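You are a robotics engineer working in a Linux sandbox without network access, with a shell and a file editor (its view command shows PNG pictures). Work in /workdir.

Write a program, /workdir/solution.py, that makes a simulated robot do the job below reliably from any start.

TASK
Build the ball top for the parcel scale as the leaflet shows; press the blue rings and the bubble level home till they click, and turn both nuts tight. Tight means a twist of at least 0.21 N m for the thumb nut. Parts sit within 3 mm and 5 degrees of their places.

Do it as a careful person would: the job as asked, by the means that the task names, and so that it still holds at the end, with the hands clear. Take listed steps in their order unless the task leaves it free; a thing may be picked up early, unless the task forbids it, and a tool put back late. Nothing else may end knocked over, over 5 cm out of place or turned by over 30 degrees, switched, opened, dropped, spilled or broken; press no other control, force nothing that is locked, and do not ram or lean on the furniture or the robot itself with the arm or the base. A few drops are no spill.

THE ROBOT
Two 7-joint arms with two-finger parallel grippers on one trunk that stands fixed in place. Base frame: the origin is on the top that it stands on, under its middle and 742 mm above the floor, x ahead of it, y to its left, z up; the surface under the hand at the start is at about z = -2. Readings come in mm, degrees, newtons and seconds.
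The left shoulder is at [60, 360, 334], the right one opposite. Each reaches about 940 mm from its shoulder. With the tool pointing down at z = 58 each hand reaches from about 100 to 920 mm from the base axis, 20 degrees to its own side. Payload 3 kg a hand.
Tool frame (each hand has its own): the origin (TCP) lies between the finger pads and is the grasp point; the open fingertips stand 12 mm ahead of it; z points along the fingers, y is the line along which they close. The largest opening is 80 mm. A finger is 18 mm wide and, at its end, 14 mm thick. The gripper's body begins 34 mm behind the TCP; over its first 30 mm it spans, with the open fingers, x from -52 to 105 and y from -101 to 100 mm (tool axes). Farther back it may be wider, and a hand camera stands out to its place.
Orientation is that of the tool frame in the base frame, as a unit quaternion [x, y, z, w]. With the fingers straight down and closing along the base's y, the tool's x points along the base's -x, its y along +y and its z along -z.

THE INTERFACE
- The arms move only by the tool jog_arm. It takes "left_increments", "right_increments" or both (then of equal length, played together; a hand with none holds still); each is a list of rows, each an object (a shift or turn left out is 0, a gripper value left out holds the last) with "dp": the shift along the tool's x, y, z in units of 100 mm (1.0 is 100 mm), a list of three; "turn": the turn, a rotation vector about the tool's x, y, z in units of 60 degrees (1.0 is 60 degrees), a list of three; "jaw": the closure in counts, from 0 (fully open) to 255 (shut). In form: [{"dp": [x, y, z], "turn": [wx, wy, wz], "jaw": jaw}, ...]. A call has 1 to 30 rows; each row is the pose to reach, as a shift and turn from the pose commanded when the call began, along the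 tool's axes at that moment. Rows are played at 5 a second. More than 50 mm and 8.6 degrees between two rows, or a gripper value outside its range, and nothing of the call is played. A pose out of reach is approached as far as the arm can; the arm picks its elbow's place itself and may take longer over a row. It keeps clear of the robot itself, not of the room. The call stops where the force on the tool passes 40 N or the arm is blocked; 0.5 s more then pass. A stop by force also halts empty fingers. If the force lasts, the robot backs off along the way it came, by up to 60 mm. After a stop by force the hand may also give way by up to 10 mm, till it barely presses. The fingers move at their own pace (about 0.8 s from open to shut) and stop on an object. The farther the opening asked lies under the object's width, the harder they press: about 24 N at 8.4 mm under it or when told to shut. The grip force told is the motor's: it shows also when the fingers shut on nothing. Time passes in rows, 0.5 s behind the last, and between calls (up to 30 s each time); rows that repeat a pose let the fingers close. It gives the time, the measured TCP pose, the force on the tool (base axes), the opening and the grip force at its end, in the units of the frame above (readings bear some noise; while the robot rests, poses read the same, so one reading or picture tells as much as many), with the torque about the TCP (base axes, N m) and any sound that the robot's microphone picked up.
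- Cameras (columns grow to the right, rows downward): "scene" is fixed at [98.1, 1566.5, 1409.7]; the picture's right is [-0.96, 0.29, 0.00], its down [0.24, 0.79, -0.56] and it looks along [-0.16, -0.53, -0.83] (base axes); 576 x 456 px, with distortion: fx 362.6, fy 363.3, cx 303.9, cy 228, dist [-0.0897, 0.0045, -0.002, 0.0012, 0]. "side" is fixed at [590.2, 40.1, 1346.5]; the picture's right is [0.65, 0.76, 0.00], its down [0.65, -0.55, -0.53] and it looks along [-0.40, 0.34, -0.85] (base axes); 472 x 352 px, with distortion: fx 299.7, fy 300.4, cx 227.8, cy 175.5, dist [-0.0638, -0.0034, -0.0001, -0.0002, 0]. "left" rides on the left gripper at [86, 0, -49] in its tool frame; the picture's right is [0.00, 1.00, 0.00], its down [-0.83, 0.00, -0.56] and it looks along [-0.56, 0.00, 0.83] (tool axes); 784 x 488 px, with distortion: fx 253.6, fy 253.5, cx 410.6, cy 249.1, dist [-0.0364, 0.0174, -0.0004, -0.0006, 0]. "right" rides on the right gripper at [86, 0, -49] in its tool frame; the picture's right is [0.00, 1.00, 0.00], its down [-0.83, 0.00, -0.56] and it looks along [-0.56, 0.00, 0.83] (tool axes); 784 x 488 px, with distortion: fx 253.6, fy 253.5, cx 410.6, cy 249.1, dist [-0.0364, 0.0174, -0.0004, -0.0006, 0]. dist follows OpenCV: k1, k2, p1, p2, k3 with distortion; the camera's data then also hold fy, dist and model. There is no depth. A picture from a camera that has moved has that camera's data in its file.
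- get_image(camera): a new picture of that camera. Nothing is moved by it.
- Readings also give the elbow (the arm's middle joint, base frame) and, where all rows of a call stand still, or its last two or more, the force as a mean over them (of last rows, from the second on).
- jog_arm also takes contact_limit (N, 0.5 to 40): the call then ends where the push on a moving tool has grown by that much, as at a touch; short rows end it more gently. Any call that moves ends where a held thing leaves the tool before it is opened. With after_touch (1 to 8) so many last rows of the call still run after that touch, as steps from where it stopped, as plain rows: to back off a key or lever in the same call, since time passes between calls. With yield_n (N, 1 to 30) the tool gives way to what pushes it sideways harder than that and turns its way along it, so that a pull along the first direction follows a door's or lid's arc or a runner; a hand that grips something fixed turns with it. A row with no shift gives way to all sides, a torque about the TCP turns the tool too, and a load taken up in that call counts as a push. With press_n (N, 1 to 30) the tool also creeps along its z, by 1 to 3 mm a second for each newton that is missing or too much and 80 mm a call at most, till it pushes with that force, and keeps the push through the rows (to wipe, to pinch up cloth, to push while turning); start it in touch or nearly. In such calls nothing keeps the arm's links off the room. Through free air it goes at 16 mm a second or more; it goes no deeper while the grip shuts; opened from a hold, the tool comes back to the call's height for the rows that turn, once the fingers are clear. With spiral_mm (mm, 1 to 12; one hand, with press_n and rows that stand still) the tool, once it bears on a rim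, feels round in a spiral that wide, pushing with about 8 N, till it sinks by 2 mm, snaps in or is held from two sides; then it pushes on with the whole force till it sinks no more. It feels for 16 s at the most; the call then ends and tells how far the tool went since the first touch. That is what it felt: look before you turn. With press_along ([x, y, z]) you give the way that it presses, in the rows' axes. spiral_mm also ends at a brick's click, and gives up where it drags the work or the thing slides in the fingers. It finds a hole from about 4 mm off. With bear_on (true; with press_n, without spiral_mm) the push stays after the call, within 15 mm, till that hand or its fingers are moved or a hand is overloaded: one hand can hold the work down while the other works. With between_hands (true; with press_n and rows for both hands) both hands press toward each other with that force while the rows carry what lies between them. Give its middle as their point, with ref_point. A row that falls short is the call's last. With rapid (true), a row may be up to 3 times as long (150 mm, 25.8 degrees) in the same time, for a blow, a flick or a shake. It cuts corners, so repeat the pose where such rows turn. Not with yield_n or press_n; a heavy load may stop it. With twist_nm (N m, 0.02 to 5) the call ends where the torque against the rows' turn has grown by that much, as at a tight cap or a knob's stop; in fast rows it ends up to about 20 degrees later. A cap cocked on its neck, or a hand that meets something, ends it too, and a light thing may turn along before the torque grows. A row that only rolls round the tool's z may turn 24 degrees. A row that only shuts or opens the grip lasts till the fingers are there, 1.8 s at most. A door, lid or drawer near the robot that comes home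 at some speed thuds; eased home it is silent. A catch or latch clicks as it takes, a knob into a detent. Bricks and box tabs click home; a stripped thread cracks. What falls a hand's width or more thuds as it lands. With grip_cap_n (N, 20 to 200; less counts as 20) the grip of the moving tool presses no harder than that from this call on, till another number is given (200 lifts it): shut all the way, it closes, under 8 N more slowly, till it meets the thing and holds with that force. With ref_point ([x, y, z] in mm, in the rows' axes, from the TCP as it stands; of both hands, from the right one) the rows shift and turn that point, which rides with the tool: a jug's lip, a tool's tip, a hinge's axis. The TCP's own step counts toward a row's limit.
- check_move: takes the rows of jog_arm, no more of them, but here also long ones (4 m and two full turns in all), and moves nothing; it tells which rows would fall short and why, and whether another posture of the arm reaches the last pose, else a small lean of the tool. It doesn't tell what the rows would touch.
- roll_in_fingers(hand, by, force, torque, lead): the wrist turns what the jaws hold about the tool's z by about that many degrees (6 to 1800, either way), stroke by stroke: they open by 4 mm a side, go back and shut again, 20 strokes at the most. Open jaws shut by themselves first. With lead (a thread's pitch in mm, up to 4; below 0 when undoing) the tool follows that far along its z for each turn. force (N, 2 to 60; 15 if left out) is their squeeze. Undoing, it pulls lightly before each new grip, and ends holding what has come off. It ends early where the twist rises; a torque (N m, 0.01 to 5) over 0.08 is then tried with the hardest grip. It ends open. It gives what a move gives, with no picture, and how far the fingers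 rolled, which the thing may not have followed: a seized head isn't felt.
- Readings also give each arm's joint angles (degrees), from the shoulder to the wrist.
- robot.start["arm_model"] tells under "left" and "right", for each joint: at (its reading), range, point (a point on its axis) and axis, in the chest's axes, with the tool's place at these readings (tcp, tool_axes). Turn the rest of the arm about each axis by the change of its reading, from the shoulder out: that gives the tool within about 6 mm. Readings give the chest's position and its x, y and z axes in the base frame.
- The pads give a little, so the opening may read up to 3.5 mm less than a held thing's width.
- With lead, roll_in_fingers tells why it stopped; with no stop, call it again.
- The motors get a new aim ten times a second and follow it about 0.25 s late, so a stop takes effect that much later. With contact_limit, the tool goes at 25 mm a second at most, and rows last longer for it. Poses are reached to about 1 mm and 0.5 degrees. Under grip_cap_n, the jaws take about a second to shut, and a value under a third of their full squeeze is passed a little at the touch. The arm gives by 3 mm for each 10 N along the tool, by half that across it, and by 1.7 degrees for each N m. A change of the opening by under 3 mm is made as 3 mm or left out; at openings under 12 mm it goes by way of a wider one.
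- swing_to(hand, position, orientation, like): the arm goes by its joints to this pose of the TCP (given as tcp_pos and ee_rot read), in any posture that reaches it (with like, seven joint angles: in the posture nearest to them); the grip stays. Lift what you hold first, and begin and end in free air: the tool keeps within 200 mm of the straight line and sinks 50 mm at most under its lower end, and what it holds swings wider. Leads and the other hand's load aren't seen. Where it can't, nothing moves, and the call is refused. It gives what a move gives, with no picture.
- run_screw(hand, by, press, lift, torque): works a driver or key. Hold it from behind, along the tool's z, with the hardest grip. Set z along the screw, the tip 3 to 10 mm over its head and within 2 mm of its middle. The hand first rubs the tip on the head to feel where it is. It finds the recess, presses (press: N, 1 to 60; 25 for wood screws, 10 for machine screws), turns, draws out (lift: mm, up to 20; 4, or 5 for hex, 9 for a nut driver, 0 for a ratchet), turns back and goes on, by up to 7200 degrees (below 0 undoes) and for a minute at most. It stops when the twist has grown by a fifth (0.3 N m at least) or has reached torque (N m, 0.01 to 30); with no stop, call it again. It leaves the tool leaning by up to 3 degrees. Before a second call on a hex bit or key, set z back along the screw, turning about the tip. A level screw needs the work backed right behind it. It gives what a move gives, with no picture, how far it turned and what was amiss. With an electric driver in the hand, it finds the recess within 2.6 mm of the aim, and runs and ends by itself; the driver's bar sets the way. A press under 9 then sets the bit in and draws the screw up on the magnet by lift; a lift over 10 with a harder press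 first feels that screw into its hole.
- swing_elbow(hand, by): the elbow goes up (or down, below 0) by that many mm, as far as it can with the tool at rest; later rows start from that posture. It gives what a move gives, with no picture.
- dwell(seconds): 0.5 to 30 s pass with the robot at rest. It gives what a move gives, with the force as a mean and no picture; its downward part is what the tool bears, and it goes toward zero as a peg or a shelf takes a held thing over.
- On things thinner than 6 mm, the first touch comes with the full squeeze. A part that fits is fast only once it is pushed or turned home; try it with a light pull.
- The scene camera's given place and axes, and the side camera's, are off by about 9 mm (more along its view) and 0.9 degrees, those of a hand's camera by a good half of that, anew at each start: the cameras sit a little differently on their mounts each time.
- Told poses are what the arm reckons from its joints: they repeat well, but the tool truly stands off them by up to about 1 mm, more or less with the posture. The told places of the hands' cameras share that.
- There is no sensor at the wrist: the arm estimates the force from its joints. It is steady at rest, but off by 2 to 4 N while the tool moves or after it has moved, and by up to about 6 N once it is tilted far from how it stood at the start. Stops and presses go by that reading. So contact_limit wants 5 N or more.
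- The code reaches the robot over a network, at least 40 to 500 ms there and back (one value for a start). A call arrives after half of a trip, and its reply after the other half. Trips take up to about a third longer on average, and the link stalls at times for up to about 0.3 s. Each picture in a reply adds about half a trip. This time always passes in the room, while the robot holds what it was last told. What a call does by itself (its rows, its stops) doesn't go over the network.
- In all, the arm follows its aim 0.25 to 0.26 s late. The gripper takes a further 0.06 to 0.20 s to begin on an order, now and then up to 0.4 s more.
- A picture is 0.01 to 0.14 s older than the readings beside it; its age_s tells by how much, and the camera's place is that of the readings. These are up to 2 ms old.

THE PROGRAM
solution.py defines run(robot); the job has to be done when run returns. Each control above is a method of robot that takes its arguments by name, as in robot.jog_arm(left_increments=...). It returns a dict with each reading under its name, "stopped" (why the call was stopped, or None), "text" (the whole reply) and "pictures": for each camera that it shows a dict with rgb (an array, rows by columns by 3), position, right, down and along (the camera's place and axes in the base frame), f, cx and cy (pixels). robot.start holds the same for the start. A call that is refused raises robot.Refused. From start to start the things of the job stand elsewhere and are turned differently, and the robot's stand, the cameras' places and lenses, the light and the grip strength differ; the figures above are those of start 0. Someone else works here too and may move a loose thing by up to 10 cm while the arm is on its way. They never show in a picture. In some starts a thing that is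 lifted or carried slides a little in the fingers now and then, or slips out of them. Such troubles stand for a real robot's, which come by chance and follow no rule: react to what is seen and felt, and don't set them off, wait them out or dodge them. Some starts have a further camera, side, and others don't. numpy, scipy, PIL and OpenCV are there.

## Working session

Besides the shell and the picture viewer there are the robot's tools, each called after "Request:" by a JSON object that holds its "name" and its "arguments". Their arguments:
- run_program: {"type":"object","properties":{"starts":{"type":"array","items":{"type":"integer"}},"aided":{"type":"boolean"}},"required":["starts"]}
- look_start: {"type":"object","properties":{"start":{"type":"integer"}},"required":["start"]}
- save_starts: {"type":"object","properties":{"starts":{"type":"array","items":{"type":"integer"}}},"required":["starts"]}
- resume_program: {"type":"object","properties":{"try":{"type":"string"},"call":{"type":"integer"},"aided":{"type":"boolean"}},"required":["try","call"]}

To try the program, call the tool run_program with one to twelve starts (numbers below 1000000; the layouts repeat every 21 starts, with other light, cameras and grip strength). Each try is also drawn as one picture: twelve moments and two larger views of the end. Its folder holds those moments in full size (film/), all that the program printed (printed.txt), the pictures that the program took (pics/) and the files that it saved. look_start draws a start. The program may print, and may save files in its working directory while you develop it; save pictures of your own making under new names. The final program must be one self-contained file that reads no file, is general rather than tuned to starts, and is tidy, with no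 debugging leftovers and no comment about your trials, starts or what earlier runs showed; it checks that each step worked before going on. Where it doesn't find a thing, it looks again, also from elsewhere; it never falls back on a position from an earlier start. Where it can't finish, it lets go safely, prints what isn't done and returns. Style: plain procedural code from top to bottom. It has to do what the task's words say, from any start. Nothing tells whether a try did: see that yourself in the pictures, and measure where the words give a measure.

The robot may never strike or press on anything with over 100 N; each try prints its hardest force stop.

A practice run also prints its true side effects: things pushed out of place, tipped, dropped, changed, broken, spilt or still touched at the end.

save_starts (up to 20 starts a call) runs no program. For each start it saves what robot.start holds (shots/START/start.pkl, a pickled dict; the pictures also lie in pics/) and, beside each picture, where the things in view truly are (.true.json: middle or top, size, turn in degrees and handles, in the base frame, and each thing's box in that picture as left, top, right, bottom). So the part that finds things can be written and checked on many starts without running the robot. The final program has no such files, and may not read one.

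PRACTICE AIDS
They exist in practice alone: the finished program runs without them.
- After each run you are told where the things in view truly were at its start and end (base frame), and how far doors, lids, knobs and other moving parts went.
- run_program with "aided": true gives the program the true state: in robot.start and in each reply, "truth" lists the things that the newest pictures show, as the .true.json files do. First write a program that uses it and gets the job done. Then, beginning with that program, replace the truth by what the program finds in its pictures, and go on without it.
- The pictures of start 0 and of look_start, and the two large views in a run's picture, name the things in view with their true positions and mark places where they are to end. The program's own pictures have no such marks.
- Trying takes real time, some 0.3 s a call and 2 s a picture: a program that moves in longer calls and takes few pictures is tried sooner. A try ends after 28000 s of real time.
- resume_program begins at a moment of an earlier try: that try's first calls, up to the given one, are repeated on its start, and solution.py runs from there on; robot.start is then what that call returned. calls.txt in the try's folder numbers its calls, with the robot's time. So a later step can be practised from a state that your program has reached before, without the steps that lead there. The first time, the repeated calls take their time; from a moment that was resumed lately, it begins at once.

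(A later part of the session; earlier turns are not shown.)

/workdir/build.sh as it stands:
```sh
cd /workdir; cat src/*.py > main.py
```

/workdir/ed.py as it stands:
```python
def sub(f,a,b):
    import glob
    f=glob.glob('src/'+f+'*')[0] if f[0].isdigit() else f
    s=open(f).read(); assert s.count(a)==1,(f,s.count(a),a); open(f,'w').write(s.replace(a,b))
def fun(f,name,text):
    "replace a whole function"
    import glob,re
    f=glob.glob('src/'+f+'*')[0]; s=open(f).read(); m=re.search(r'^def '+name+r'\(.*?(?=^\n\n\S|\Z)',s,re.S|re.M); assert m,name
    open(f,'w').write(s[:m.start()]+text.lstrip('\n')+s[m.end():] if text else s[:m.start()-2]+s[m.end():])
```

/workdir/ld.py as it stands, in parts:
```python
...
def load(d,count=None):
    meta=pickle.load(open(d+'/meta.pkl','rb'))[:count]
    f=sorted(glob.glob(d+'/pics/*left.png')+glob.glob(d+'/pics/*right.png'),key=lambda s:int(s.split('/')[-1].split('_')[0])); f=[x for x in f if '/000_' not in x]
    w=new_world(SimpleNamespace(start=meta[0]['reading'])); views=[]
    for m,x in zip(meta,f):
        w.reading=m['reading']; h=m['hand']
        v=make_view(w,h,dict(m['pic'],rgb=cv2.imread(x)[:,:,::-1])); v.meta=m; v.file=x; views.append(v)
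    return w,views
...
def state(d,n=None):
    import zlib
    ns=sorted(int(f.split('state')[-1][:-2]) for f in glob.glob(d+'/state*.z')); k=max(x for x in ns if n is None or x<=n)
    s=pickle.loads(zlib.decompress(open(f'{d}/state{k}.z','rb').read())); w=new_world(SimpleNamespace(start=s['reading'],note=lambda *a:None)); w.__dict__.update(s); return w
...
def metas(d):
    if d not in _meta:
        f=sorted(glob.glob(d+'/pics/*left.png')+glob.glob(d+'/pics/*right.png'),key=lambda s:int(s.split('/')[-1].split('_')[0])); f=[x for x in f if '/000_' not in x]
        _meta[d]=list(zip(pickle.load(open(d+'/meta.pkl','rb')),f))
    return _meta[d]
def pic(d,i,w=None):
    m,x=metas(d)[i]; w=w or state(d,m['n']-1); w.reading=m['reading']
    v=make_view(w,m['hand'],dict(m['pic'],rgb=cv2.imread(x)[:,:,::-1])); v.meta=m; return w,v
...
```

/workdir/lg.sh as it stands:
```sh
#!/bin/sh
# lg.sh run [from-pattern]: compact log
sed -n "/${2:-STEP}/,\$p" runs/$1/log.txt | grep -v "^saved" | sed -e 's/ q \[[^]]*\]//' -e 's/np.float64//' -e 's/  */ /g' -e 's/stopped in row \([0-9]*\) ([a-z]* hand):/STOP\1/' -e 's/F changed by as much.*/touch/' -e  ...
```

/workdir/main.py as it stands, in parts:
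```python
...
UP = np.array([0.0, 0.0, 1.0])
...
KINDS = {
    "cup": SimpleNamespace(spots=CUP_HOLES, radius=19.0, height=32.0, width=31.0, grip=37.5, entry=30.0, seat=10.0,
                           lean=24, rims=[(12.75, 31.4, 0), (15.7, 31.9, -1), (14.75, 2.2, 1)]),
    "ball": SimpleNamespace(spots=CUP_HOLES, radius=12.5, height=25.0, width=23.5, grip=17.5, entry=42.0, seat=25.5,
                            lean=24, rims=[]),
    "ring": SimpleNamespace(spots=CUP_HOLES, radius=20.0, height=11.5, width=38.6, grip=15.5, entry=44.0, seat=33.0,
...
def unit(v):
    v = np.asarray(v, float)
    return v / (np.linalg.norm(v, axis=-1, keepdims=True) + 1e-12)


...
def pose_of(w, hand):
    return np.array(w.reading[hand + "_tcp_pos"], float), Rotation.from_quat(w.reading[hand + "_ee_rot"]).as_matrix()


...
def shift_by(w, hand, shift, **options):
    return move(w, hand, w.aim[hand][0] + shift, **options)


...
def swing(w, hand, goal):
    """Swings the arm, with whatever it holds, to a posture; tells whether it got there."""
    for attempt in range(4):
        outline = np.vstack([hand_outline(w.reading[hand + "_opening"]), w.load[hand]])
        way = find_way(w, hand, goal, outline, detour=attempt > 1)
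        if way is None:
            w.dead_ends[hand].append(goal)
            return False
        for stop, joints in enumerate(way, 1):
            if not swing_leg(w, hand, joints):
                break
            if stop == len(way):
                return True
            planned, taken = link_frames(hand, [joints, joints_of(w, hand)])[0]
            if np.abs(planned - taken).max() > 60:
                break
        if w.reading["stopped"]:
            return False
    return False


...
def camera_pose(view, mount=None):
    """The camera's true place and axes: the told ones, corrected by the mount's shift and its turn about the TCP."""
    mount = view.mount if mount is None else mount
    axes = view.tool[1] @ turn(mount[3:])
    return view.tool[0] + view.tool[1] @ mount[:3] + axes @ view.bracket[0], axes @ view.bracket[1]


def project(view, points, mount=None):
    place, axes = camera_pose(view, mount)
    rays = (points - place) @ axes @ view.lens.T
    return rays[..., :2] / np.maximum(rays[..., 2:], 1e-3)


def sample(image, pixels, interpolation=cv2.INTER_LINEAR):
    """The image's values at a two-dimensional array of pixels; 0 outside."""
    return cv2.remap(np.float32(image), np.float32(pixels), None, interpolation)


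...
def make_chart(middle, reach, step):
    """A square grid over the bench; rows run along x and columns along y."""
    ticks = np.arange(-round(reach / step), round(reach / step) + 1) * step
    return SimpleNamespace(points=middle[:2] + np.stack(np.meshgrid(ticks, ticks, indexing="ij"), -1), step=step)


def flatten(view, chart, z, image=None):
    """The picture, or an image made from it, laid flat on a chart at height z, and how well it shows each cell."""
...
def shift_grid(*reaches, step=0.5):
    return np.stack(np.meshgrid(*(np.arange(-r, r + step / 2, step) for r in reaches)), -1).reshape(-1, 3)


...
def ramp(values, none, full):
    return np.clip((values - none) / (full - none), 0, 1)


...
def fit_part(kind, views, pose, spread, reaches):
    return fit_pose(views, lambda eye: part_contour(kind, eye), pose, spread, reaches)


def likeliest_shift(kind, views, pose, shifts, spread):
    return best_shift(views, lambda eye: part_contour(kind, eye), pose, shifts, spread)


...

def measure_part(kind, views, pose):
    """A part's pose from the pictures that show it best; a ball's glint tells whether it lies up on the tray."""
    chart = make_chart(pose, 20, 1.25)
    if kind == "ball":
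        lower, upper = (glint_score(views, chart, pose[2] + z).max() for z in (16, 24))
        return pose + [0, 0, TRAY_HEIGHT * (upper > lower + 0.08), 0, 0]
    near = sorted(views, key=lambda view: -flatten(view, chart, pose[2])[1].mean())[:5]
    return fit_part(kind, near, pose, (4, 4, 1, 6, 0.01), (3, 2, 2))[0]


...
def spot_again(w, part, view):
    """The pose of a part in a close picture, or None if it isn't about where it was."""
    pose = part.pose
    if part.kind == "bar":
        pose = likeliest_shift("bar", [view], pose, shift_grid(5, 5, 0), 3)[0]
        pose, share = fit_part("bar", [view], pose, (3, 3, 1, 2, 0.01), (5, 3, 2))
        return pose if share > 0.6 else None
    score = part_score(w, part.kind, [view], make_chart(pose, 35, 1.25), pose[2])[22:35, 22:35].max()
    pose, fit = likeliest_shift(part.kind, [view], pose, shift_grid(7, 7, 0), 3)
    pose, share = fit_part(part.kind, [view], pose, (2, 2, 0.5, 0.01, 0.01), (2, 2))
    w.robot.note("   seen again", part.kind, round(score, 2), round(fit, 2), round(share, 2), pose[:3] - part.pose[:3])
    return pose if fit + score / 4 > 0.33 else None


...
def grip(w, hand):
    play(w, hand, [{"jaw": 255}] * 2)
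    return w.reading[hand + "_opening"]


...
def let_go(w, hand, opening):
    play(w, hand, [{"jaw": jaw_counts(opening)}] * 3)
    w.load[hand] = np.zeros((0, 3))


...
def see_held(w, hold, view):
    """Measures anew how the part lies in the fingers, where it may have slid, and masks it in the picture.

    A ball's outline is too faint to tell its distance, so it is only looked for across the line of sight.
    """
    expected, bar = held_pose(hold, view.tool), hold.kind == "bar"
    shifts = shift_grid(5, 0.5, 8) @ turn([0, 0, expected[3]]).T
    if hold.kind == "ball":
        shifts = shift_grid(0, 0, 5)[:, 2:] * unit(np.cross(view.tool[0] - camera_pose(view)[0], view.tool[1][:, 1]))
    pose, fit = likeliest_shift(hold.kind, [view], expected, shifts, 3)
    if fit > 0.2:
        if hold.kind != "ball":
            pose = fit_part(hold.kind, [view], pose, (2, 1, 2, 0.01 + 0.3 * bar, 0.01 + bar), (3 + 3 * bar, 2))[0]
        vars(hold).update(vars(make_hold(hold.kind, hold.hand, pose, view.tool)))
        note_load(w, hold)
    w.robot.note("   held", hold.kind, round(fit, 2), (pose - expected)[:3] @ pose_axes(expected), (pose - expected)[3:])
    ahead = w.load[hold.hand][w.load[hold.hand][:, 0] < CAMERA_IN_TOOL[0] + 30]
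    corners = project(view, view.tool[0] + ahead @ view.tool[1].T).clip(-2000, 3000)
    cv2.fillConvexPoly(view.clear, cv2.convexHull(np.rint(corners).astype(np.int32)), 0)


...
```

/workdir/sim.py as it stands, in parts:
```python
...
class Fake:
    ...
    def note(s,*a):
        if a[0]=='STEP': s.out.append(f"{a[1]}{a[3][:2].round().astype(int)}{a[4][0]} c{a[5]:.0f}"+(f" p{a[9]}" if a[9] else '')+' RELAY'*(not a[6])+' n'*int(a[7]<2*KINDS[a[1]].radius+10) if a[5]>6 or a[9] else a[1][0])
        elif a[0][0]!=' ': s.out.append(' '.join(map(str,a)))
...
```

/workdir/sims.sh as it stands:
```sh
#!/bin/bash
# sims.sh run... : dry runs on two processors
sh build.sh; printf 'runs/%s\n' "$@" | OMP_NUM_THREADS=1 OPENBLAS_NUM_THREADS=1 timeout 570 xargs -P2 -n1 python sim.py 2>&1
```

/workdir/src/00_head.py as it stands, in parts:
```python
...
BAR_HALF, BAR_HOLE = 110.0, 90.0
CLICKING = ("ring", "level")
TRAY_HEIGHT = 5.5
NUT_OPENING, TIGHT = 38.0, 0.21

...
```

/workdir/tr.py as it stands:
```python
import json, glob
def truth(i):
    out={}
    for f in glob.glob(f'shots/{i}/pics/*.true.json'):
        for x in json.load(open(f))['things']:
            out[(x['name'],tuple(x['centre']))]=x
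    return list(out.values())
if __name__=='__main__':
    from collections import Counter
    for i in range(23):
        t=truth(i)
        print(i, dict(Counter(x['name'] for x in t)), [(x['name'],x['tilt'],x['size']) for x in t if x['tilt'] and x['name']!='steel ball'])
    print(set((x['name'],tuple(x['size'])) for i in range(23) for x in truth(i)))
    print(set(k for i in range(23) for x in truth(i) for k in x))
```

View /workdir/v/a.png

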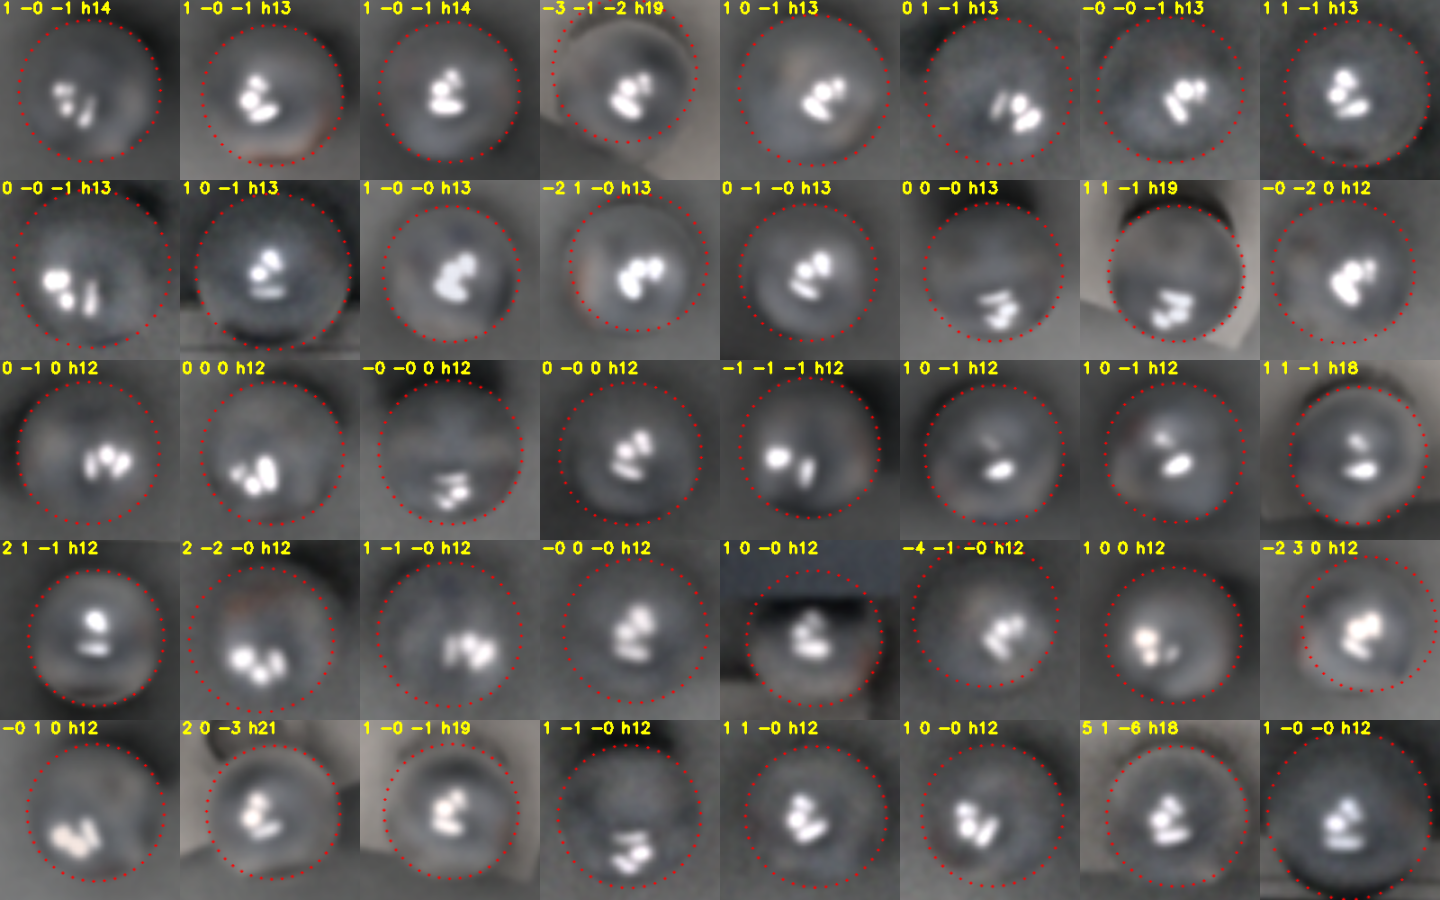

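```bash
cd /workdir && cat > t38.py <<'E'
from ld import *
B=pickle.load(open('balls.pkl','rb'))
def glint_ray(v,c):
    eye,ax=camera_pose(v); dist=np.linalg.norm(eye-c); s=(eye-c)/dist; a=unit(np.cross(s,[1,0,0])); b=np.cross(s,a)
    g=make_chart(np.zeros(2),9,.5).points; pts=c+12.5*unit(s+UP)+g@np.array([a,b]); px=project(v,pts)
    grey=sample(v.rgb,px).min(2); ok=sample(v.clear,px).min()>.99
    wt=ramp(grey,(np.median(grey)+grey.max())/2,grey.max()+1e-3)*(np.hypot(*g.T)<9)
    m=(pts*wt[...,None]).sum((0,1))/(wt.sum()+1e-9)
    return m-12.5*unit(s+UP),s,ok*(300/dist)**2*ramp(grey.max()-np.median(grey),20,50)
def tri(views,c,prior=.01):
    for _ in range(3):
        A=prior*np.eye(3); y=prior*c
        for v in views:
            m,s,k=glint_ray(v,c)
            if k>0: P=k*(np.eye(3)-np.outer(s,s)); A=A+P; y=y+P@m
        c=np.linalg.solve(A,y)
    return c
for d in sorted({b[0] for b in B}):
    D='runs/'+d; w=state(D,70) if 1 else 0
    n0=min(int(f.split('state')[-1][:-2]) for f in glob.glob(D+'/state*.z')); w=state(D,n0)
    V=[pic(D,i,w)[1] for i,(m,f) in enumerate(metas(D)) if m['n']<=n0 and m['pic']['position'][2]<450]
    print(d)
    for _,i,nxt,v,c,pose,bench in [b for b in B if b[0]==d and b[2]=='seen']:
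        chart=make_chart(pose,20,1.25); near=sorted(V,key=lambda view:-flatten(view,chart,pose[2])[1].mean())[:8]
        c0=np.array([*pose[:2],bench+14]); g=tri(near,c0); g2=tri(near+[v],g)
        o,f=likeliest_shift('ball',near,np.array([*g-12.5*UP,0,0]),shift_grid(5,5,1),5)
        print('  glint',g-c,'with close',g2-c,'outline',o[:3]+12.5*UP-c,round(f,2),'h',round(c[2]-bench))
E
sed -i 's/w=state(D,70) if 1 else 0/0/' t38.py; python t38.py | sed 's/\([0-9]\.[0-9]\)[0-9 ]/\1/g;s/  */ /g'
```

```text
025_start12
 glint [-2.6 -0.8 -1.2] with close [-3.9 -1.0 -1.3] outline [-0.6 -0.3 -0.2] 0.6 h 13
 glint [-2.2 -0.4 -1.2] with close [-2.7 -0.4 -1.5] outline [ 0.2 -0.9 -0.2] 0.5 h 13
 glint [-2.2 -0.3 -1.5] with close [-2.3 0.1 -2.1] outline [ 1.2 -0.3 -0.5] 0.3 h 13
 glint [-2.1 0.3 -1.2] with close [-3.6 0.5 -2.3] outline [-0.6 0.3 -0.2] 0.5h 13
 glint [-2.5 -0.4 -1.6] with close [-3.0 -0.2 -2.9] outline [ 0.4 0.0 -0.6] 0.4 h 13
025_start13
 glint [-1.8 -0.3 -0.7] with close [-2. -0.3 -1.3] outline [ 0.6 -0.3 0.2] 0.4 h 13
 glint [-1.9 -1.3 -1.0] with close [-2.1 -1.3 -1.4] outline [ 0.0 -0.8 -0.0] 0.5 h 13
 glint [-1.6 -1.5 -1.0] with close [-2.1 -1.3 -2.1] outline [ 0.3 -1.0 -0.0] 0.5 h 13
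 glint [-2.0 -0.3 -1.1] with close [-3.1 -0.3 0.6] outline [ 0.4 -0.8 -0.1] 0.5 h 13
 glint [-2.5 -0.8 -0.8] with close [-2.9 -0.8 0.2] outline [-0.0 -0.8 0.1] 0.6 h 19
025_start8
 glint [-1.5 -0.7 -1.2] with close [-2.3 -0.7 -1.6] outline [-0.0 -0.2 -0.2] 0.5 h 14
 glint [-1.2 -1.5 -1.2] with close [-1.4 -1.7 -1.9] outline [ 0.2 -0.5 -0.2] 0.5 h 13
 glint [-1.5 -1.0 -1.6] with close [-1.7 -1.0 -1.8] outline [ 0.9 -1.0 -0.6] 0.4 h 14
 glint [-1.7 -1.5 -1.2] with close [-1.7 -1.6 -1.3] outline [-0.2 -1.0 -0.2] 0.6 h 19
 glint [-1.9 -0.6 -2.3] with close [-2.8 -0.5 -1.9] outline [ 2.0 -0.6 -1.3] 0.3 h 13
028_start1
 glint [-0.4 -0.1 0.1] with close [-0.4 -0.5 -1.0] outline [ 1.0 -0.1 1.1] 0.5 h 12
 glint [-1.9 -0.6 -0.2] with close [-2.6 -0.8 -1.1] outline [ 0.0 -0.1 0.7] 0.5 h 12
 glint [-1.2 0.6 -0.3] with close [-1.5 0.6 0.3] outline [ 0.7 0.1 -0.3] 0.4 h 12
 glint [-1.3 0.8 -0.5] with close [-2.3 0.4 1.3] outline [0.6 0.3 0.4] 0.5 h 12
 glint [-1.1 0.8 0.8] with close [-1.8 0.2 -1.4] outline [0.8 0.8 1.8] 0.5 h 12
028_start11
 glint [-2.4 -0.2 -0.5] with close [-3.2 0.1 -0.1] outline [0.0 0.2 0.4] 0.4 h 12
 glint [-1.9 0.9 -0.5] with close [-2.8 1.1 -0.8] outline [-0.4 0.4 0.4] 0.4 h 12
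 glint [-1.5 1.1 -0.5] with close [-2.3 1.3 -2.0] outline [-0.0 0.6 0.4] 0.5 h 12
 glint [-0.9 -0.0 0.3] with close [-0.8 -0. 0.3] outline [ 0.0 -0.0 0.8] 0.2 h 12
 glint [-2.6 0.6 0.1] with close [-3.1 0.5-0.9] outline [-2.6 -1.4 -0.8] 0.2 h 12
028_start14
 glint [-2.7 -1.0 -0.7] with close [-3.4 -0.9 -2.0] outline [-0.2 -1.0 0.2] 0.3 h 12
 glint [-3.1 0.1 -0.0] with close [-3.5 0.2 -0.9] outline [-0.6 -0.3 0.9] 0.5 h 12
 glint [-2.6 -0.4 -0.6] with close [-3.0 0.0 -0.4] outline [ 0.4 -1.4 0.3] 0.3 h 12
 glint [-2.7 -0.8 -0.3] with close [-3.1 -0.7 -0.8] outline [ 0.7 -0.3 0.6] 0.3 h 21
 glint [-2.5 -0.9 -1.2] with close [-2.6 -0.9 -1.4] outline [-0.0 -0.4 -0.2] 0.5 h 19
028_start17
 glint [-1.0 -0.3 -0.5] with close [-1.8 -0.1 2.1] outline [ 0.4 -0.3 0.4] 0.5 h 12
 glint [-1.1 0.2 -0.4] with close [-1.6 0.1 -0.7] outline [ 1.3 -0.7 0.5] 0.5h 12
 glint [-1.3 -0.2 -0.6] with close [-2.2 -0.1 -0.3] outline [ 0.6 -0.7 0.3] 0.5 h 12
 glint [-1.0 -0.1 -0.1] with close [-1.3 -0.2 -0.7] outline [ 0.9 -0.1 0.8] 0.7h 18
 glint [-2.2 -0.9 -0.5] with close [-2.4 -1.0 -1.5] outline [ 0.2 -0.4 0.4] 0.4 h 12
028_start2
 glint [-1.7 1.4 -0.9] with close [-2.8 2.2 -1.5] outline [-0.2 0.9 0.0] 0.5 h 12
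 glint [-0.5 -0.2 0.3] with close [ 0.0 0.3 -0.0] outline [-0.5 -0.2 1.3] 0.5 h 12
 glint [-0.6 0.2 -0.0] with close [-0.1 0.8 -0.4] outline [ 0.8 -1.2 0.4] 0.5 h 12
 glint [0.0 0.3 0.4] with close [ 0.4 0.9 -0.0] outline [ 1.0 -1.1 -0.0] 0.6 h 18
 glint [-1.2 0.5 -0.7] with close [-1.9 1.4 -1.9] outline [ 1.2 -0.9 0.2] 0.4 h 12
```

```bash
cd /workdir && python - <<'E'
from ed import *
fun('60','measure_part','''
def measure_part(kind, views, pose):
    """A part's pose from the pictures that show it best; a ball may lie up on its tray."""
    chart = make_chart(pose, 20, 1.25)
    near = sorted(views, key=lambda view: -flatten(view, chart, pose[2])[1].mean())[:8]
    if kind == "ball":
        return likeliest_shift(kind, near, pose, shift_grid(6, 6, 4.5) + 4.5 * UP, 5)[0]
    return fit_part(kind, near[:5], pose, (4, 4, 1, 6, 0.01), (3, 2, 2))[0]
''')
sub('00',"TRAY_HEIGHT = 5.5\n","")
E
sh build.sh; cat > t39.py <<'E'
from ld import *
B=pickle.load(open('balls.pkl','rb')); E=[]
for d in sorted({b[0] for b in B}):
    D='runs/'+d; n0=min(int(f.split('state')[-1][:-2]) for f in glob.glob(D+'/state*.z')); w=state(D,n0)
    V=[pic(D,i,w)[1] for i,(m,f) in enumerate(metas(D)) if m['n']<=n0 and m['pic']['position'][2]<450]
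    for _,i,nxt,v,c,pose,bench in [b for b in B if b[0]==d and b[2]=='seen']:
        p=measure_part('ball',V,np.array([*pose[:2],bench,0,0]))
        q,f=likeliest_shift('ball',[v],p,shift_grid(7,7,0),3); q2,f2=likeliest_shift('ball',[v],p,shift_grid(7,7,0),.5)
        E.append([*(p[:3]+12.5*UP-c),np.hypot(*(p[:2]-c[:2])),np.hypot(*(q[:2]-c[:2])),np.hypot(*(q2[:2]-c[:2])),f,f2])
E=np.array(E); print(E.mean(0),E.std(0),np.abs(E).max(0),E.min(0),sep='\n'); print(np.sort(E[:,3:6],0)[-5:])
E
python t39.py
```

```text
[ 0.18 -0.21 -0.19  0.81  1.43  1.    0.52  0.46]
[0.74 0.54 2.44 0.52 1.61 1.27 0.12 0.12]
[2.61 1.25 7.71 2.74 5.58 5.41 0.82 0.76]
[-2.61 -1.25 -7.71  0.17  0.11  0.11  0.29  0.28]
[[1.29 4.39 1.59]
 [1.55 4.51 3.94]
 [1.74 4.61 4.51]
 [1.96 5.41 4.61]
 [2.74 5.58 5.41]]
```

```bash
cd /workdir && grep -n "def measure_part" -A8 main.py; sed -i 's/^        E.append/        if c[2]-bench>16 or abs(p[2]+12.5-c[2])>1.5: print(d,c[2]-bench,p[2]-bench,p[:3]+12.5*UP-c)\n        E.append/' t39.py; python t39.py | head -12
```

```text
1097:def measure_part(kind, views, pose):
1098-    """A part's pose from the pictures that show it best; a ball may lie up on its tray."""
1099-    chart = make_chart(pose, 20, 1.25)
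1100-    near = sorted(views, key=lambda view: -flatten(view, chart, pose[2])[1].mean())[:8]
1101-    if kind == "ball":
1102-        return likeliest_shift(kind, near, pose, shift_grid(6, 6, 4.5) + 4.5 * UP, 5)[0]
1103-    return fit_part(kind, near[:5], pose, (4, 4, 1, 6, 0.01), (3, 2, 2))[0]
1104-
1105-
025_start13 18.926003847648325 0.0 [ 0.54 -1.17 -6.43]
025_start8 19.27123044609505 6.5 [ 0.04 -1.25 -0.27]
028_start1 12.464776356245267 1.5 [ 0.86 -0.05  1.54]
028_start1 12.313971287121891 1.5 [0.57 0.98 1.69]
028_start14 12.119538476573702 1.5 [-0.4  -0.11  1.88]
028_start14 12.146670899091045 1.5 [ 0.21 -0.51  1.85]
028_start14 21.21161632848499 1.0 [-2.61  0.84 -7.71]
028_start14 19.41857620746011 0.0 [ 0.58 -0.19 -6.92]
028_start17 18.252219395228916 0.0 [ 1.95 -0.2  -5.75]
028_start2 17.962573100796924 0.0 [ 0.6   0.41 -5.46]
[ 0.18 -0.21 -0.19  0.81  1.43  1.    0.52  0.46]
[0.74 0.54 2.44 0.52 1.61 1.27 0.12 0.12]
```

```bash
cd /workdir && python - <<'E'
from ed import *
fun('60','measure_part','''
def ball_rise(views, pose):
    """How far a ball lies over its supposed base, from where the lines of sight through its glint meet."""
    chart, normal, pull = make_chart(pose, 10, 0.5), 0.01 * np.eye(3), np.zeros(3)
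    for view in views:
        rgb, weight = flatten(view, chart, pose[2] + GLINT_HEIGHT)
        grey = rgb.min(2).ravel()
        glint = np.average(chart.points.reshape(-1, 2), 0, np.maximum(2 * grey - grey.max() - np.median(grey), 1e-9))
        sight = unit(camera_pose(view)[0] - pose[:3])
        across = weight.min() * (np.eye(3) - np.outer(sight, sight))
        normal, pull = normal + across, pull + across[:, :2] @ (glint - pose[:2])
    return np.clip(np.linalg.solve(normal, pull)[2], 0, 9)


def measure_part(kind, views, pose):
    """A part's pose from the pictures that show it best; a ball may lie up on its tray."""
    chart = make_chart(pose, 20, 1.25)
    near = sorted(views, key=lambda view: -flatten(view, chart, pose[2])[1].mean())[:8]
    if kind == "ball":
        return likeliest_shift(kind, near, pose + [0, 0, ball_rise(near, pose), 0, 0], shift_grid(6, 6, 0), 5)[0]
    return fit_part(kind, near[:5], pose, (4, 4, 1, 6, 0.01), (3, 2, 2))[0]
''')
sub('00','CLICKING = ("ring", "level")\n','CLICKING = ("ring", "level")\nGLINT_HEIGHT = 18.0\n')
E
sh build.sh; python t39.py
```

```text
025_start13 18.926003847648325 7.008974219146818 [-0.46 -0.67  0.58]
025_start8 19.27123044609505 7.072591193963427 [-0.46 -1.25  0.3 ]
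028_start1 12.313971287121891 1.9001847820050095 [0.57 0.98 2.09]
028_start11 12.286112335533794 1.347338140371808 [0.4  0.12 1.56]
028_start11 12.008442718780088 1.0321097557666183 [-1.    0.13  1.52]
028_start14 21.21161632848499 9.0 [ 1.39 -0.66  0.29]
028_start14 19.41857620746011 7.166438768986298 [ 0.08 -0.19  0.25]
028_start17 18.252219395228916 7.160982487249549 [0.95 0.3  1.41]
028_start2 12.0887805002614 1.0964142465967432 [-0.14 -0.17  1.51]
028_start2 11.948724036070558 0.9509054312898195 [ 0.59 -0.38  1.5 ]
028_start2 17.962573100796924 7.470872324809733 [0.6  0.41 2.01]
[ 0.3  -0.24  0.6   0.8   0.81  0.67  0.53  0.49]
[0.58 0.54 0.65 0.35 0.7  0.34 0.13 0.13]
[1.39 1.25 2.09 1.58 4.74 1.77 0.82 0.79]
[-1.   -1.25 -0.82  0.19  0.21  0.15  0.29  0.28]
[[1.33 1.09 1.08]
 [1.33 1.15 1.09]
 [1.38 1.25 1.14]
 [1.54 1.77 1.25]
 [1.58 4.74 1.77]]
```

```bash
cd /workdir && python - <<'E'
from ed import *
sub('00','GLINT_HEIGHT = 18.0','GLINT_HEIGHT = 18.7')
sub('70','''    pose, fit = likeliest_shift(part.kind, [view], pose, shift_grid(7, 7, 0), 3)
    pose, share = fit_part(part.kind, [view], pose, (2, 2, 0.5, 0.01, 0.01), (2, 2))
    w.robot.note("   seen again", part.kind, round(score, 2), round(fit, 2), round(share, 2), pose[:3] - part.pose[:3])''','''    pose, fit = likeliest_shift(part.kind, [view], pose, shift_grid(7, 7, 0), 0.5 if part.kind == "ball" else 3)
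    if part.kind != "ball":
        pose = fit_part(part.kind, [view], pose, (2, 2, 0.5, 0.01, 0.01), (2, 2))[0]
    w.robot.note("   seen again", part.kind, round(score, 2), round(fit, 2), pose[:3] - part.pose[:3])''')
sub('80',"pose, fit = likeliest_shift(hold.kind, [view], expected, shifts, 3)",'pose, fit = likeliest_shift(hold.kind, [view], expected, shifts, 0.5 if hold.kind == "ball" else 3)')
sub('70','''        if w.reading["stopped"]:
            shift_by(w, hand, 1.5 * UP)
        grip(w, hand)
''','''        if pose_of(w, hand)[0][2] < place[2] - 0.7:
            shift_by(w, hand, 1.2 * UP)
        if grip(w, hand) > KINDS[part.kind].width + 4 and part.kind == "cup":
            let_go(w, hand, grasp.opening)
            shift_by(w, hand, 2.5 * UP)
            grip(w, hand)
''')
E
sh build.sh; sh sims.sh 028_start17 028_start11 | tail -20
```

```text
runs/028_start11 high [488.68 489.43  24.23 240.91   0.  ] [-1.53 -3.38 -2.05  0.17 -0.23  0.19]
    all [489.05 489.25  24.76 240.89   0.  ] [-1.45 -3.26 -2.13  0.19 -0.26  0.22] tall 273.57004
028_start11 14s c, c, c, c, c, b, b, b, ball[599 480]l c8 n UNFINISHED no ball is in sight and in reach [('ball', array([591., 101.]))]
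runs/028_start17 high [334.38  93.72  25.53 258.74   0.  ] [-1.5   2.27 -5.1   0.4  -0.39 -0.29]
    all [334.34  93.71  26.6  258.72   0.  ] [-1.38  2.24 -5.61  0.41 -0.4  -0.28] tall 272.45398
028_start17 48s c, c, c, cup[166 208]r c7, cup[225 325]r c11 p-12, b, b, b, b, ball[533   2]l c16 p-24, r, ring[  97 -153]l c5 p12, r, r, r, l, bar[539 260]l c10, n, roll 320, n, roll 320 OK
```

Request:
{"name": "run_program", "arguments": {"starts": [0,4,7,10,15,16], "aided": true}}

```text
start 0: the program ran to its end; ended at 662 s after 438 calls; force stops 0; side effects: none; picture: runs/029_start0/film.png
truly, at the start (base frame, mm): ball top platter middle [451.0, 678.0, 31.0], turned -103.0 degrees; ball cup middle [415.0, 907.0, 14.0], turned -142.0 degrees; steel ball middle [434.0, 838.0, 10.0], turned -14.0 degrees; ball cup middle [289.0, 841.0, 14.0], turned -156.0 degrees; steel ball middle [626.0, 408.0, 10.0], turned 139.0 degrees; ball cup middle [530.0, 951.0, 14.0], turned -111.0 degrees; steel ball middle [474.0, 515.0, 10.0], turned -142.0 degrees; ball cup middle [345.0, 1039.0, 14.0], turned -134.0 degrees; steel ball middle [392.0, 437.0, 10.0], turned 6.0 degrees; ball cup middle [526.0, 877.0, 14.0], turned -74.0 degrees; steel ball middle [453.0, 440.0, 10.0], turned -24.0 degrees; stop bar middle [653.0, 849.0, 11.0], turned -101.0 degrees; retaining ring middle [232.0, 493.0, 3.0], turned 133.0 degrees; retaining ring middle [290.0, 737.0, 3.0], turned -138.0 degrees; retaining ring middle [583.0, 333.0, 3.0], turned 125.0 degrees; retaining ring middle [331.0, 488.0, 3.0], turned 67.0 degrees
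truly, at the end (base frame, mm): ball top platter middle [451.0, 678.0, 31.0], turned -103.0 degrees; ball cup middle [489.0, 751.0, 24.0], turned 142.0 degrees; steel ball middle [452.0, 595.0, 36.0], turned -137.0 degrees; ball cup middle [444.0, 679.0, 24.0], turned -146.0 degrees; steel ball middle [382.0, 613.0, 36.0], turned 17.0 degrees; ball cup middle [420.0, 768.0, 24.0], turned -14.0 degrees; steel ball middle [419.0, 767.0, 36.0], turned 32.0 degrees; ball cup middle [382.0, 613.0, 24.0], turned -54.0 degrees; steel ball middle [444.0, 680.0, 36.0], turned 67.0 degrees; ball cup middle [453.0, 596.0, 24.0], turned 142.0 degrees; steel ball middle [489.0, 751.0, 36.0], turned 165.0 degrees; stop bar middle [653.0, 849.0, 11.0], turned -101.0 degrees; retaining ring middle [382.0, 613.0, 36.0], turned -130.0 degrees; retaining ring middle [489.0, 751.0, 36.0], turned 67.0 degrees; retaining ring middle [420.0, 768.0, 36.0], turned -76.0 degrees; retaining ring middle [453.0, 596.0, 36.0], turned -48.0 degrees
Not finished: no bar is in sight and in reach. Not fitted: 1 x bar, 2 x nut

start 4: the program ran to its end; ended at 963 s after 584 calls; force stops 0; side effects: none; picture: runs/029_start4/film.png
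truly, at the start (base frame, mm): ball top platter middle [374.0, 302.0, 31.0], turned -100.0 degrees; ball cup middle [199.0, 478.0, 14.0], turned 13.0 degrees; steel ball middle [493.0, 307.0, 10.0], turned 110.0 degrees; ball cup middle [241.0, 547.0, 14.0], turned -159.0 degrees; ball cup middle [195.0, 275.0, 14.0], turned 60.0 degrees; steel ball middle [410.0, 82.0, 10.0], turned 58.0 degrees; ball cup middle [400.0, 505.0, 14.0], turned 106.0 degrees; steel ball middle [213.0, 118.0, 10.0], turned 126.0 degrees; ball cup middle [329.0, 499.0, 14.0], turned -88.0 degrees; steel ball middle [472.0, 202.0, 10.0], turned -130.0 degrees; stop bar middle [564.0, 469.0, 11.0], turned -95.0 degrees; retaining ring middle [79.0, 169.0, 3.0], turned 48.0 degrees; retaining ring middle [289.0, 94.0, 3.0], turned -135.0 degrees; retaining ring middle [514.0, -16.0, 3.0], turned -97.0 degrees; retaining ring middle [362.0, 21.0, 3.0], turned -55.0 degrees; retaining ring middle [188.0, 192.0, 3.0], turned 159.0 degrees
truly, at the end (base frame, mm): ball top platter middle [374.0, 303.0, 31.0], turned -100.0 degrees; ball cup middle [379.0, 220.0, 24.0], turned 128.0 degrees; steel ball middle [309.0, 233.0, 36.0], turned -12.0 degrees; ball cup middle [308.0, 233.0, 24.0], turned 158.0 degrees; ball cup middle [366.0, 304.0, 24.0], turned 6.0 degrees; steel ball middle [379.0, 221.0, 36.0], turned -105.0 degrees; steel ball middle [366.0, 303.0, 36.0], turned -42.0 degrees; stop bar middle [442.0, 291.0, 41.0], turned 80.0 degrees; retaining ring middle [308.0, 233.0, 37.0], turned 108.0 degrees; retaining ring middle [379.0, 220.0, 37.0], turned -5.0 degrees; retaining ring middle [366.0, 304.0, 37.0], turned -117.0 degrees; retaining ring middle [408.0, 378.0, 37.0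], turned 34.0 degrees; retaining ring middle [337.0, 391.0, 37.0], turned 99.0 degrees; bubble level middle [312.0, 314.0, 28.0], turned -163.0 degrees; thumb nut middle [427.0, 202.0, 62.0], turned 125.0 degrees; thumb nut middle [459.0, 379.0, 62.0], turned -76.0 degrees
The ball top is built.

start 7: the program ran to its end; ended at 870 s after 494 calls; force stops 0; side effects: none; picture: runs/029_start7/film.png
truly, at the start (base frame, mm): ball top platter middle [316.0, 138.0, 28.0], turned -84.0 degrees; ball cup middle [302.0, 379.0, 10.0], turned -149.0 degrees; steel ball middle [400.0, -76.0, 7.0], turned -34.0 degrees; ball cup middle [165.0, 219.0, 10.0], turned 13.0 degrees; steel ball middle [160.0, 60.0, 7.0], turned -69.0 degrees; ball cup middle [185.0, 404.0, 10.0], turned -67.0 degrees; steel ball middle [440.0, -146.0, 7.0], turned 17.0 degrees; ball cup middle [370.0, 427.0, 10.0], turned -60.0 degrees; steel ball middle [285.0, -99.0, 7.0], turned 110.0 degrees; ball cup middle [501.0, 405.0, 10.0], turned -4.0 degrees; steel ball middle [575.0, -170.0, 7.0], turned 62.0 degrees; stop bar middle [448.0, 320.0, 7.0], turned -85.0 degrees; retaining ring middle [139.0, 118.0, 0.0], turned -66.0 degrees; retaining ring middle [343.0, -127.0, 0.0], turned -100.0 degrees; retaining ring middle [117.0, -11.0, 0.0], turned 131.0 degrees; retaining ring middle [162.0, -163.0, 0.0], turned 155.0 degrees
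truly, at the end (base frame, mm): ball top platter middle [316.0, 138.0, 28.0], turned -84.0 degrees; ball cup middle [329.0, 219.0, 20.0], turned -144.0 degrees; steel ball middle [328.0, 219.0, 33.0], turned 130.0 degrees; ball cup middle [256.0, 213.0, 20.0], turned 29.0 degrees; steel ball middle [273.0, 53.0, 33.0], turned -65.0 degrees; ball cup middle [273.0, 53.0, 20.0], turned 167.0 degrees; steel ball middle [345.0, 61.0, 33.0], turned -155.0 degrees; ball cup middle [344.0, 61.0, 20.0], turned -161.0 degrees; steel ball middle [308.0, 137.0, 33.0], turned 98.0 degrees; ball cup middle [308.0, 138.0, 20.0], turned -40.0 degrees; steel ball middle [256.0, 212.0, 33.0], turned 126.0 degrees; stop bar middle [502.0, 211.0, 4.0], turned -85.0 degrees; retaining ring middle [344.0, 61.0, 33.0], turned 50.0 degrees; retaining ring middle [256.0, 213.0, 33.0], turned -94.0 degrees; retaining ring middle [273.0, 53.0, 33.0], turned 167.0 degrees; retaining ring middle [329.0, 219.0, 33.0], turned -49.0 degrees
Not finished: no bar is in sight and in reach. Not fitted: 1 x bar, 2 x nut

start 10: the program ran to its end; ended at 1238 s after 642 calls; force stops 0; side effects: none; picture: runs/029_start10/film.png
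truly, at the start (base frame, mm): ball top platter middle [331.0, 309.0, 32.0], turned -96.0 degrees; ball cup middle [453.0, 523.0, 14.0], turned 178.0 degrees; steel ball middle [535.0, 314.0, 11.0], turned 74.0 degrees; ball cup middle [200.0, 292.0, 14.0], turned 1.0 degrees; steel ball middle [376.0, 517.0, 11.0], turned -71.0 degrees; ball cup middle [188.0, 426.0, 14.0], turned 135.0 degrees; steel ball middle [470.0, 111.0, 17.0], turned -83.0 degrees; ball cup middle [196.0, 512.0, 14.0], turned -65.0 degrees; steel ball middle [522.0, 32.0, 11.0], turned -7.0 degrees; ball cup middle [305.0, 510.0, 14.0], turned 159.0 degrees; steel ball middle [337.0, 136.0, 11.0], turned -45.0 degrees; stop bar middle [512.0, 496.0, 11.0], turned -88.0 degrees; retaining ring middle [109.0, 224.0, 4.0], turned -38.0 degrees; retaining ring middle [457.0, -16.0, 4.0], turned 78.0 degrees; retaining ring middle [382.0, -14.0, 4.0], turned 168.0 degrees; retaining ring middle [400.0, 124.0, 4.0], turned -112.0 degrees
truly, at the end (base frame, mm): ball top platter middle [331.0, 309.0, 32.0], turned -96.0 degrees; ball cup middle [342.0, 227.0, 24.0], turned -8.0 degrees; steel ball middle [271.0, 235.0, 37.0], turned -68.0 degrees; ball cup middle [288.0, 394.0, 24.0], turned -65.0 degrees; steel ball middle [342.0, 227.0, 37.0], turned -167.0 degrees; ball cup middle [271.0, 235.0, 24.0], turned 80.0 degrees; steel ball middle [323.0, 309.0, 37.0], turned 35.0 degrees; ball cup middle [322.0, 310.0, 24.0], turned -72.0 degrees; steel ball middle [288.0, 394.0, 37.0], turned -144.0 degrees; ball cup middle [359.0, 386.0, 24.0], turned -87.0 degrees; steel ball middle [359.0, 387.0, 37.0], turned 148.0 degrees; stop bar middle [401.0, 301.0, 41.0], turned -96.0 degrees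; retaining ring middle [271.0, 235.0, 37.0], turned 104.0 degrees; retaining ring middle [322.0, 310.0, 37.0], turned -29.0 degrees; retaining ring middle [288.0, 394.0, 37.0], turned 42.0 degrees; retaining ring middle [359.0, 386.0, 37.0], turned 155.0 degrees
The ball top is built.

start 15: the program ran to its end; ended at 514 s after 319 calls; force stops 0; side effects: none; picture: runs/029_start15/film.png
truly, at the start (base frame, mm): ball top platter middle [491.0, 444.0, 27.0], turned -120.0 degrees; ball cup middle [412.0, 698.0, 9.0], turned 72.0 degrees; steel ball middle [694.0, 638.0, 6.0], turned 142.0 degrees; ball cup middle [451.0, 817.0, 9.0], turned -48.0 degrees; steel ball middle [663.0, 360.0, 6.0], turned 151.0 degrees; ball cup middle [647.0, 680.0, 9.0], turned -149.0 degrees; steel ball middle [437.0, 228.0, 6.0], turned 89.0 degrees; ball cup middle [580.0, 689.0, 9.0], turned -32.0 degrees; steel ball middle [476.0, 32.0, 6.0], turned -4.0 degrees; ball cup middle [654.0, 563.0, 9.0], turned 164.0 degrees; steel ball middle [287.0, 228.0, 6.0], turned -25.0 degrees; stop bar middle [727.0, 573.0, 6.0], turned -116.0 degrees; retaining ring middle [308.0, 423.0, -1.0], turned -160.0 degrees; retaining ring middle [209.0, 242.0, -1.0], turned 28.0 degrees; retaining ring middle [384.0, 566.0, -1.0], turned 10.0 degrees; retaining ring middle [611.0, 48.0, -1.0], turned -130.0 degrees
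truly, at the end (base frame, mm): ball top platter middle [491.0, 444.0, 27.0], turned -120.0 degrees; ball cup middle [487.0, 541.0, 19.0], turned -109.0 degrees; steel ball middle [694.0, 638.0, 6.0], turned 142.0 degrees; ball cup middle [485.0, 448.0, 19.0], turned -120.0 degrees; steel ball middle [663.0, 360.0, 6.0], turned 151.0 degrees; ball cup middle [665.0, 590.0, 11.0], turned -128.0 degrees; steel ball middle [437.0, 228.0, 6.0], turned 89.0 degrees; ball cup middle [468.0, 366.0, 19.0], turned 156.0 degrees; steel ball middle [476.0, 32.0, 6.0], turned -4.0 degrees; ball cup middle [549.0, 504.0, 19.0], turned 95.0 degrees; steel ball middle [287.0, 228.0, 6.0], turned -25.0 degrees; stop bar middle [727.0, 573.0, 6.0], turned -116.0 degrees; retaining ring middle [308.0, 423.0, -1.0], turned -160.0 degrees; retaining ring middle [209.0, 242.0, -1.0], turned 28.0 degrees; retaining ring middle [384.0, 566.0, -1.0], turned 10.0 degrees; retaining ring middle [611.0, 48.0, -1.0], turned -130.0 degrees
Not finished: the cup wouldn't go in. Not fitted: 1 x cup, 5 x ball, 5 x ring, 1 x level, 1 x bar, 2 x nut

start 16: the program ran to its end; ended at 744 s after 436 calls; force stops 0; side effects: none; picture: runs/029_start16/film.png
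truly, at the start (base frame, mm): ball top platter middle [329.0, 298.0, 26.0], turned -90.0 degrees; ball cup middle [209.0, 483.0, 8.0], turned 95.0 degrees; steel ball middle [416.0, 517.0, 5.0], turned 82.0 degrees; ball cup middle [294.0, 557.0, 8.0], turned -155.0 degrees; steel ball middle [502.0, 205.0, 5.0], turned 96.0 degrees; ball cup middle [201.0, 636.0, 8.0], turned -165.0 degrees; steel ball middle [465.0, 324.0, 11.0], turned -35.0 degrees; ball cup middle [362.0, 565.0, 8.0], turned -104.0 degrees; steel ball middle [314.0, 102.0, 5.0], turned -13.0 degrees; ball cup middle [554.0, 573.0, 8.0], turned 57.0 degrees; steel ball middle [310.0, 51.0, 5.0], turned -6.0 degrees; stop bar middle [459.0, 478.0, 5.0], turned -93.0 degrees; retaining ring middle [117.0, 216.0, -2.0], turned -87.0 degrees; retaining ring middle [257.0, 21.0, -2.0], turned 170.0 degrees; retaining ring middle [114.0, 29.0, -2.0], turned -26.0 degrees; retaining ring middle [409.0, -1.0, -2.0], turned 161.0 degrees
truly, at the end (base frame, mm): ball top platter middle [329.0, 298.0, 26.0], turned -90.0 degrees; ball cup middle [276.0, 219.0, 18.0], turned -145.0 degrees; steel ball middle [416.0, 517.0, 5.0], turned 82.0 degrees; ball cup middle [350.0, 379.0, 18.0], turned -104.0 degrees; steel ball middle [502.0, 205.0, 5.0], turned 96.0 degrees; ball cup middle [322.0, 299.0, 18.0], turned 14.0 degrees; steel ball middle [465.0, 324.0, 11.0], turned -35.0 degrees; ball cup middle [349.0, 219.0, 18.0], turned 166.0 degrees; steel ball middle [350.0, 378.0, 31.0], turned 84.0 degrees; ball cup middle [278.0, 379.0, 18.0], turned 113.0 degrees; steel ball middle [530.0, 548.0, 5.0], turned -4.0 degrees; stop bar middle [459.0, 478.0, 5.0], turned -93.0 degrees; retaining ring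 middle [117.0, 216.0, -2.0], turned -87.0 degrees; retaining ring middle [257.0, 21.0, -2.0], turned 170.0 degrees; retaining ring middle [114.0, 29.0, -2.0], turned -26.0 degrees; retaining ring middle [409.0, -1.0, -2.0], turned 161.0 degrees
Not finished: the ball wouldn't go in. Not fitted: 5 x ball, 5 x ring, 1 x level, 1 x bar, 2 x nut
```

```bash
cd /workdir && python sm.py 029; sh lg.sh 029_start0 "STEP level" | grep -v "^[0-9]" | cut -c1-200 | tail -4;  sh lg.sh 029_start7 "STEP bar" | grep -v "^[0-9]" | cut -c1-200 | head -30
```

```text
029_start0 |cu SLIP@70 FAIL@70 looka|cus|cu|cu|cu|cu|ba|ba|ba|ba|ba|ri|ri|ri held[2 0 0 0 0]|ri|ri-12|le looke
029_start10 |cu|cu FAIL@92 looka|cu|cu-12|cu-12|cu56~|cu-24|ba|ba|ba|ba12|ba-24|ri|ri|ri|ri|riR-33~|ri|le-12s|ba|nu 2180:T0.0 2210:T-0.03|nu 1350:T0.03 1940:T0.01 2540:T-0.02 2570:T-0.18
029_start15 |cu FAIL@73 looka|cu|cu SLIP@110 FAIL@110 looka|cu|cu|cu|cu FAIL@185 looka|cu FAIL@205 looka|cu FAIL@225 looka|cu FAIL@239 looka|cu FAIL@259 looka|cu FAIL@273 looka|cu FAIL@293 looka|cu FAIL@307 looka
029_start16 |cus|cu|cu|cu-12s|cu-12|ba(0.13) FAIL@190 looka|ba looka|ba looka|ba looka|ba looka|ba looka|ba looka|ba looka
029_start4 |cu FAIL@74 looka|cu|cu|cu|cu-12s|cuR-24 held[-2 -1 0 0 0]|ba|ba|ba|ba|ba12|ri|ri|ri|riR|ri-12|le|ba(0.47)|nu 590:T0.03 2370:T-0.18 2400:T-0.29|nu 2080:T-0.18 2110:T-0.21
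029_start7 |cu SLIP@73 FAIL@73 looka|cu|cu|cu|cuR|cu56~|cu|ba|ba|ba|ba|ba|ri|ri|ri|ri|ri|le|ba SLIP@435 FAIL@435 looka looke
 platter 0.89 [0.5 0.1 -0.1 -0.]
 check level (0, -63) 0.74
 platter 0.87 [-0.2 -0.8 -0.4 0.]
 looked everywhere 20 [('bar', 653.0, 850.0, 0.84), ('nut', 253.0, 643.0, 0.83), ('nut', 301.0, 588.0, 0.79)]
STEP bar (0, 70) [446.7 320.1 -5.9] left 0.9 True 32.0 pitch 0
FAILED
 platter 0.94 [-0.6 0. -0.1 -0.]
 looked about 5 [('bar', 499.0, 211.0, 0.78)]
 platter 0.89 [-0.1 -0. 0.2 -0.]
 looked everywhere 19 [('bar', 497.0, 211.0, 0.71), ('nut', 227.0, -201.0, 0.82), ('nut', 332.0, -192.0, 0.81)]
```

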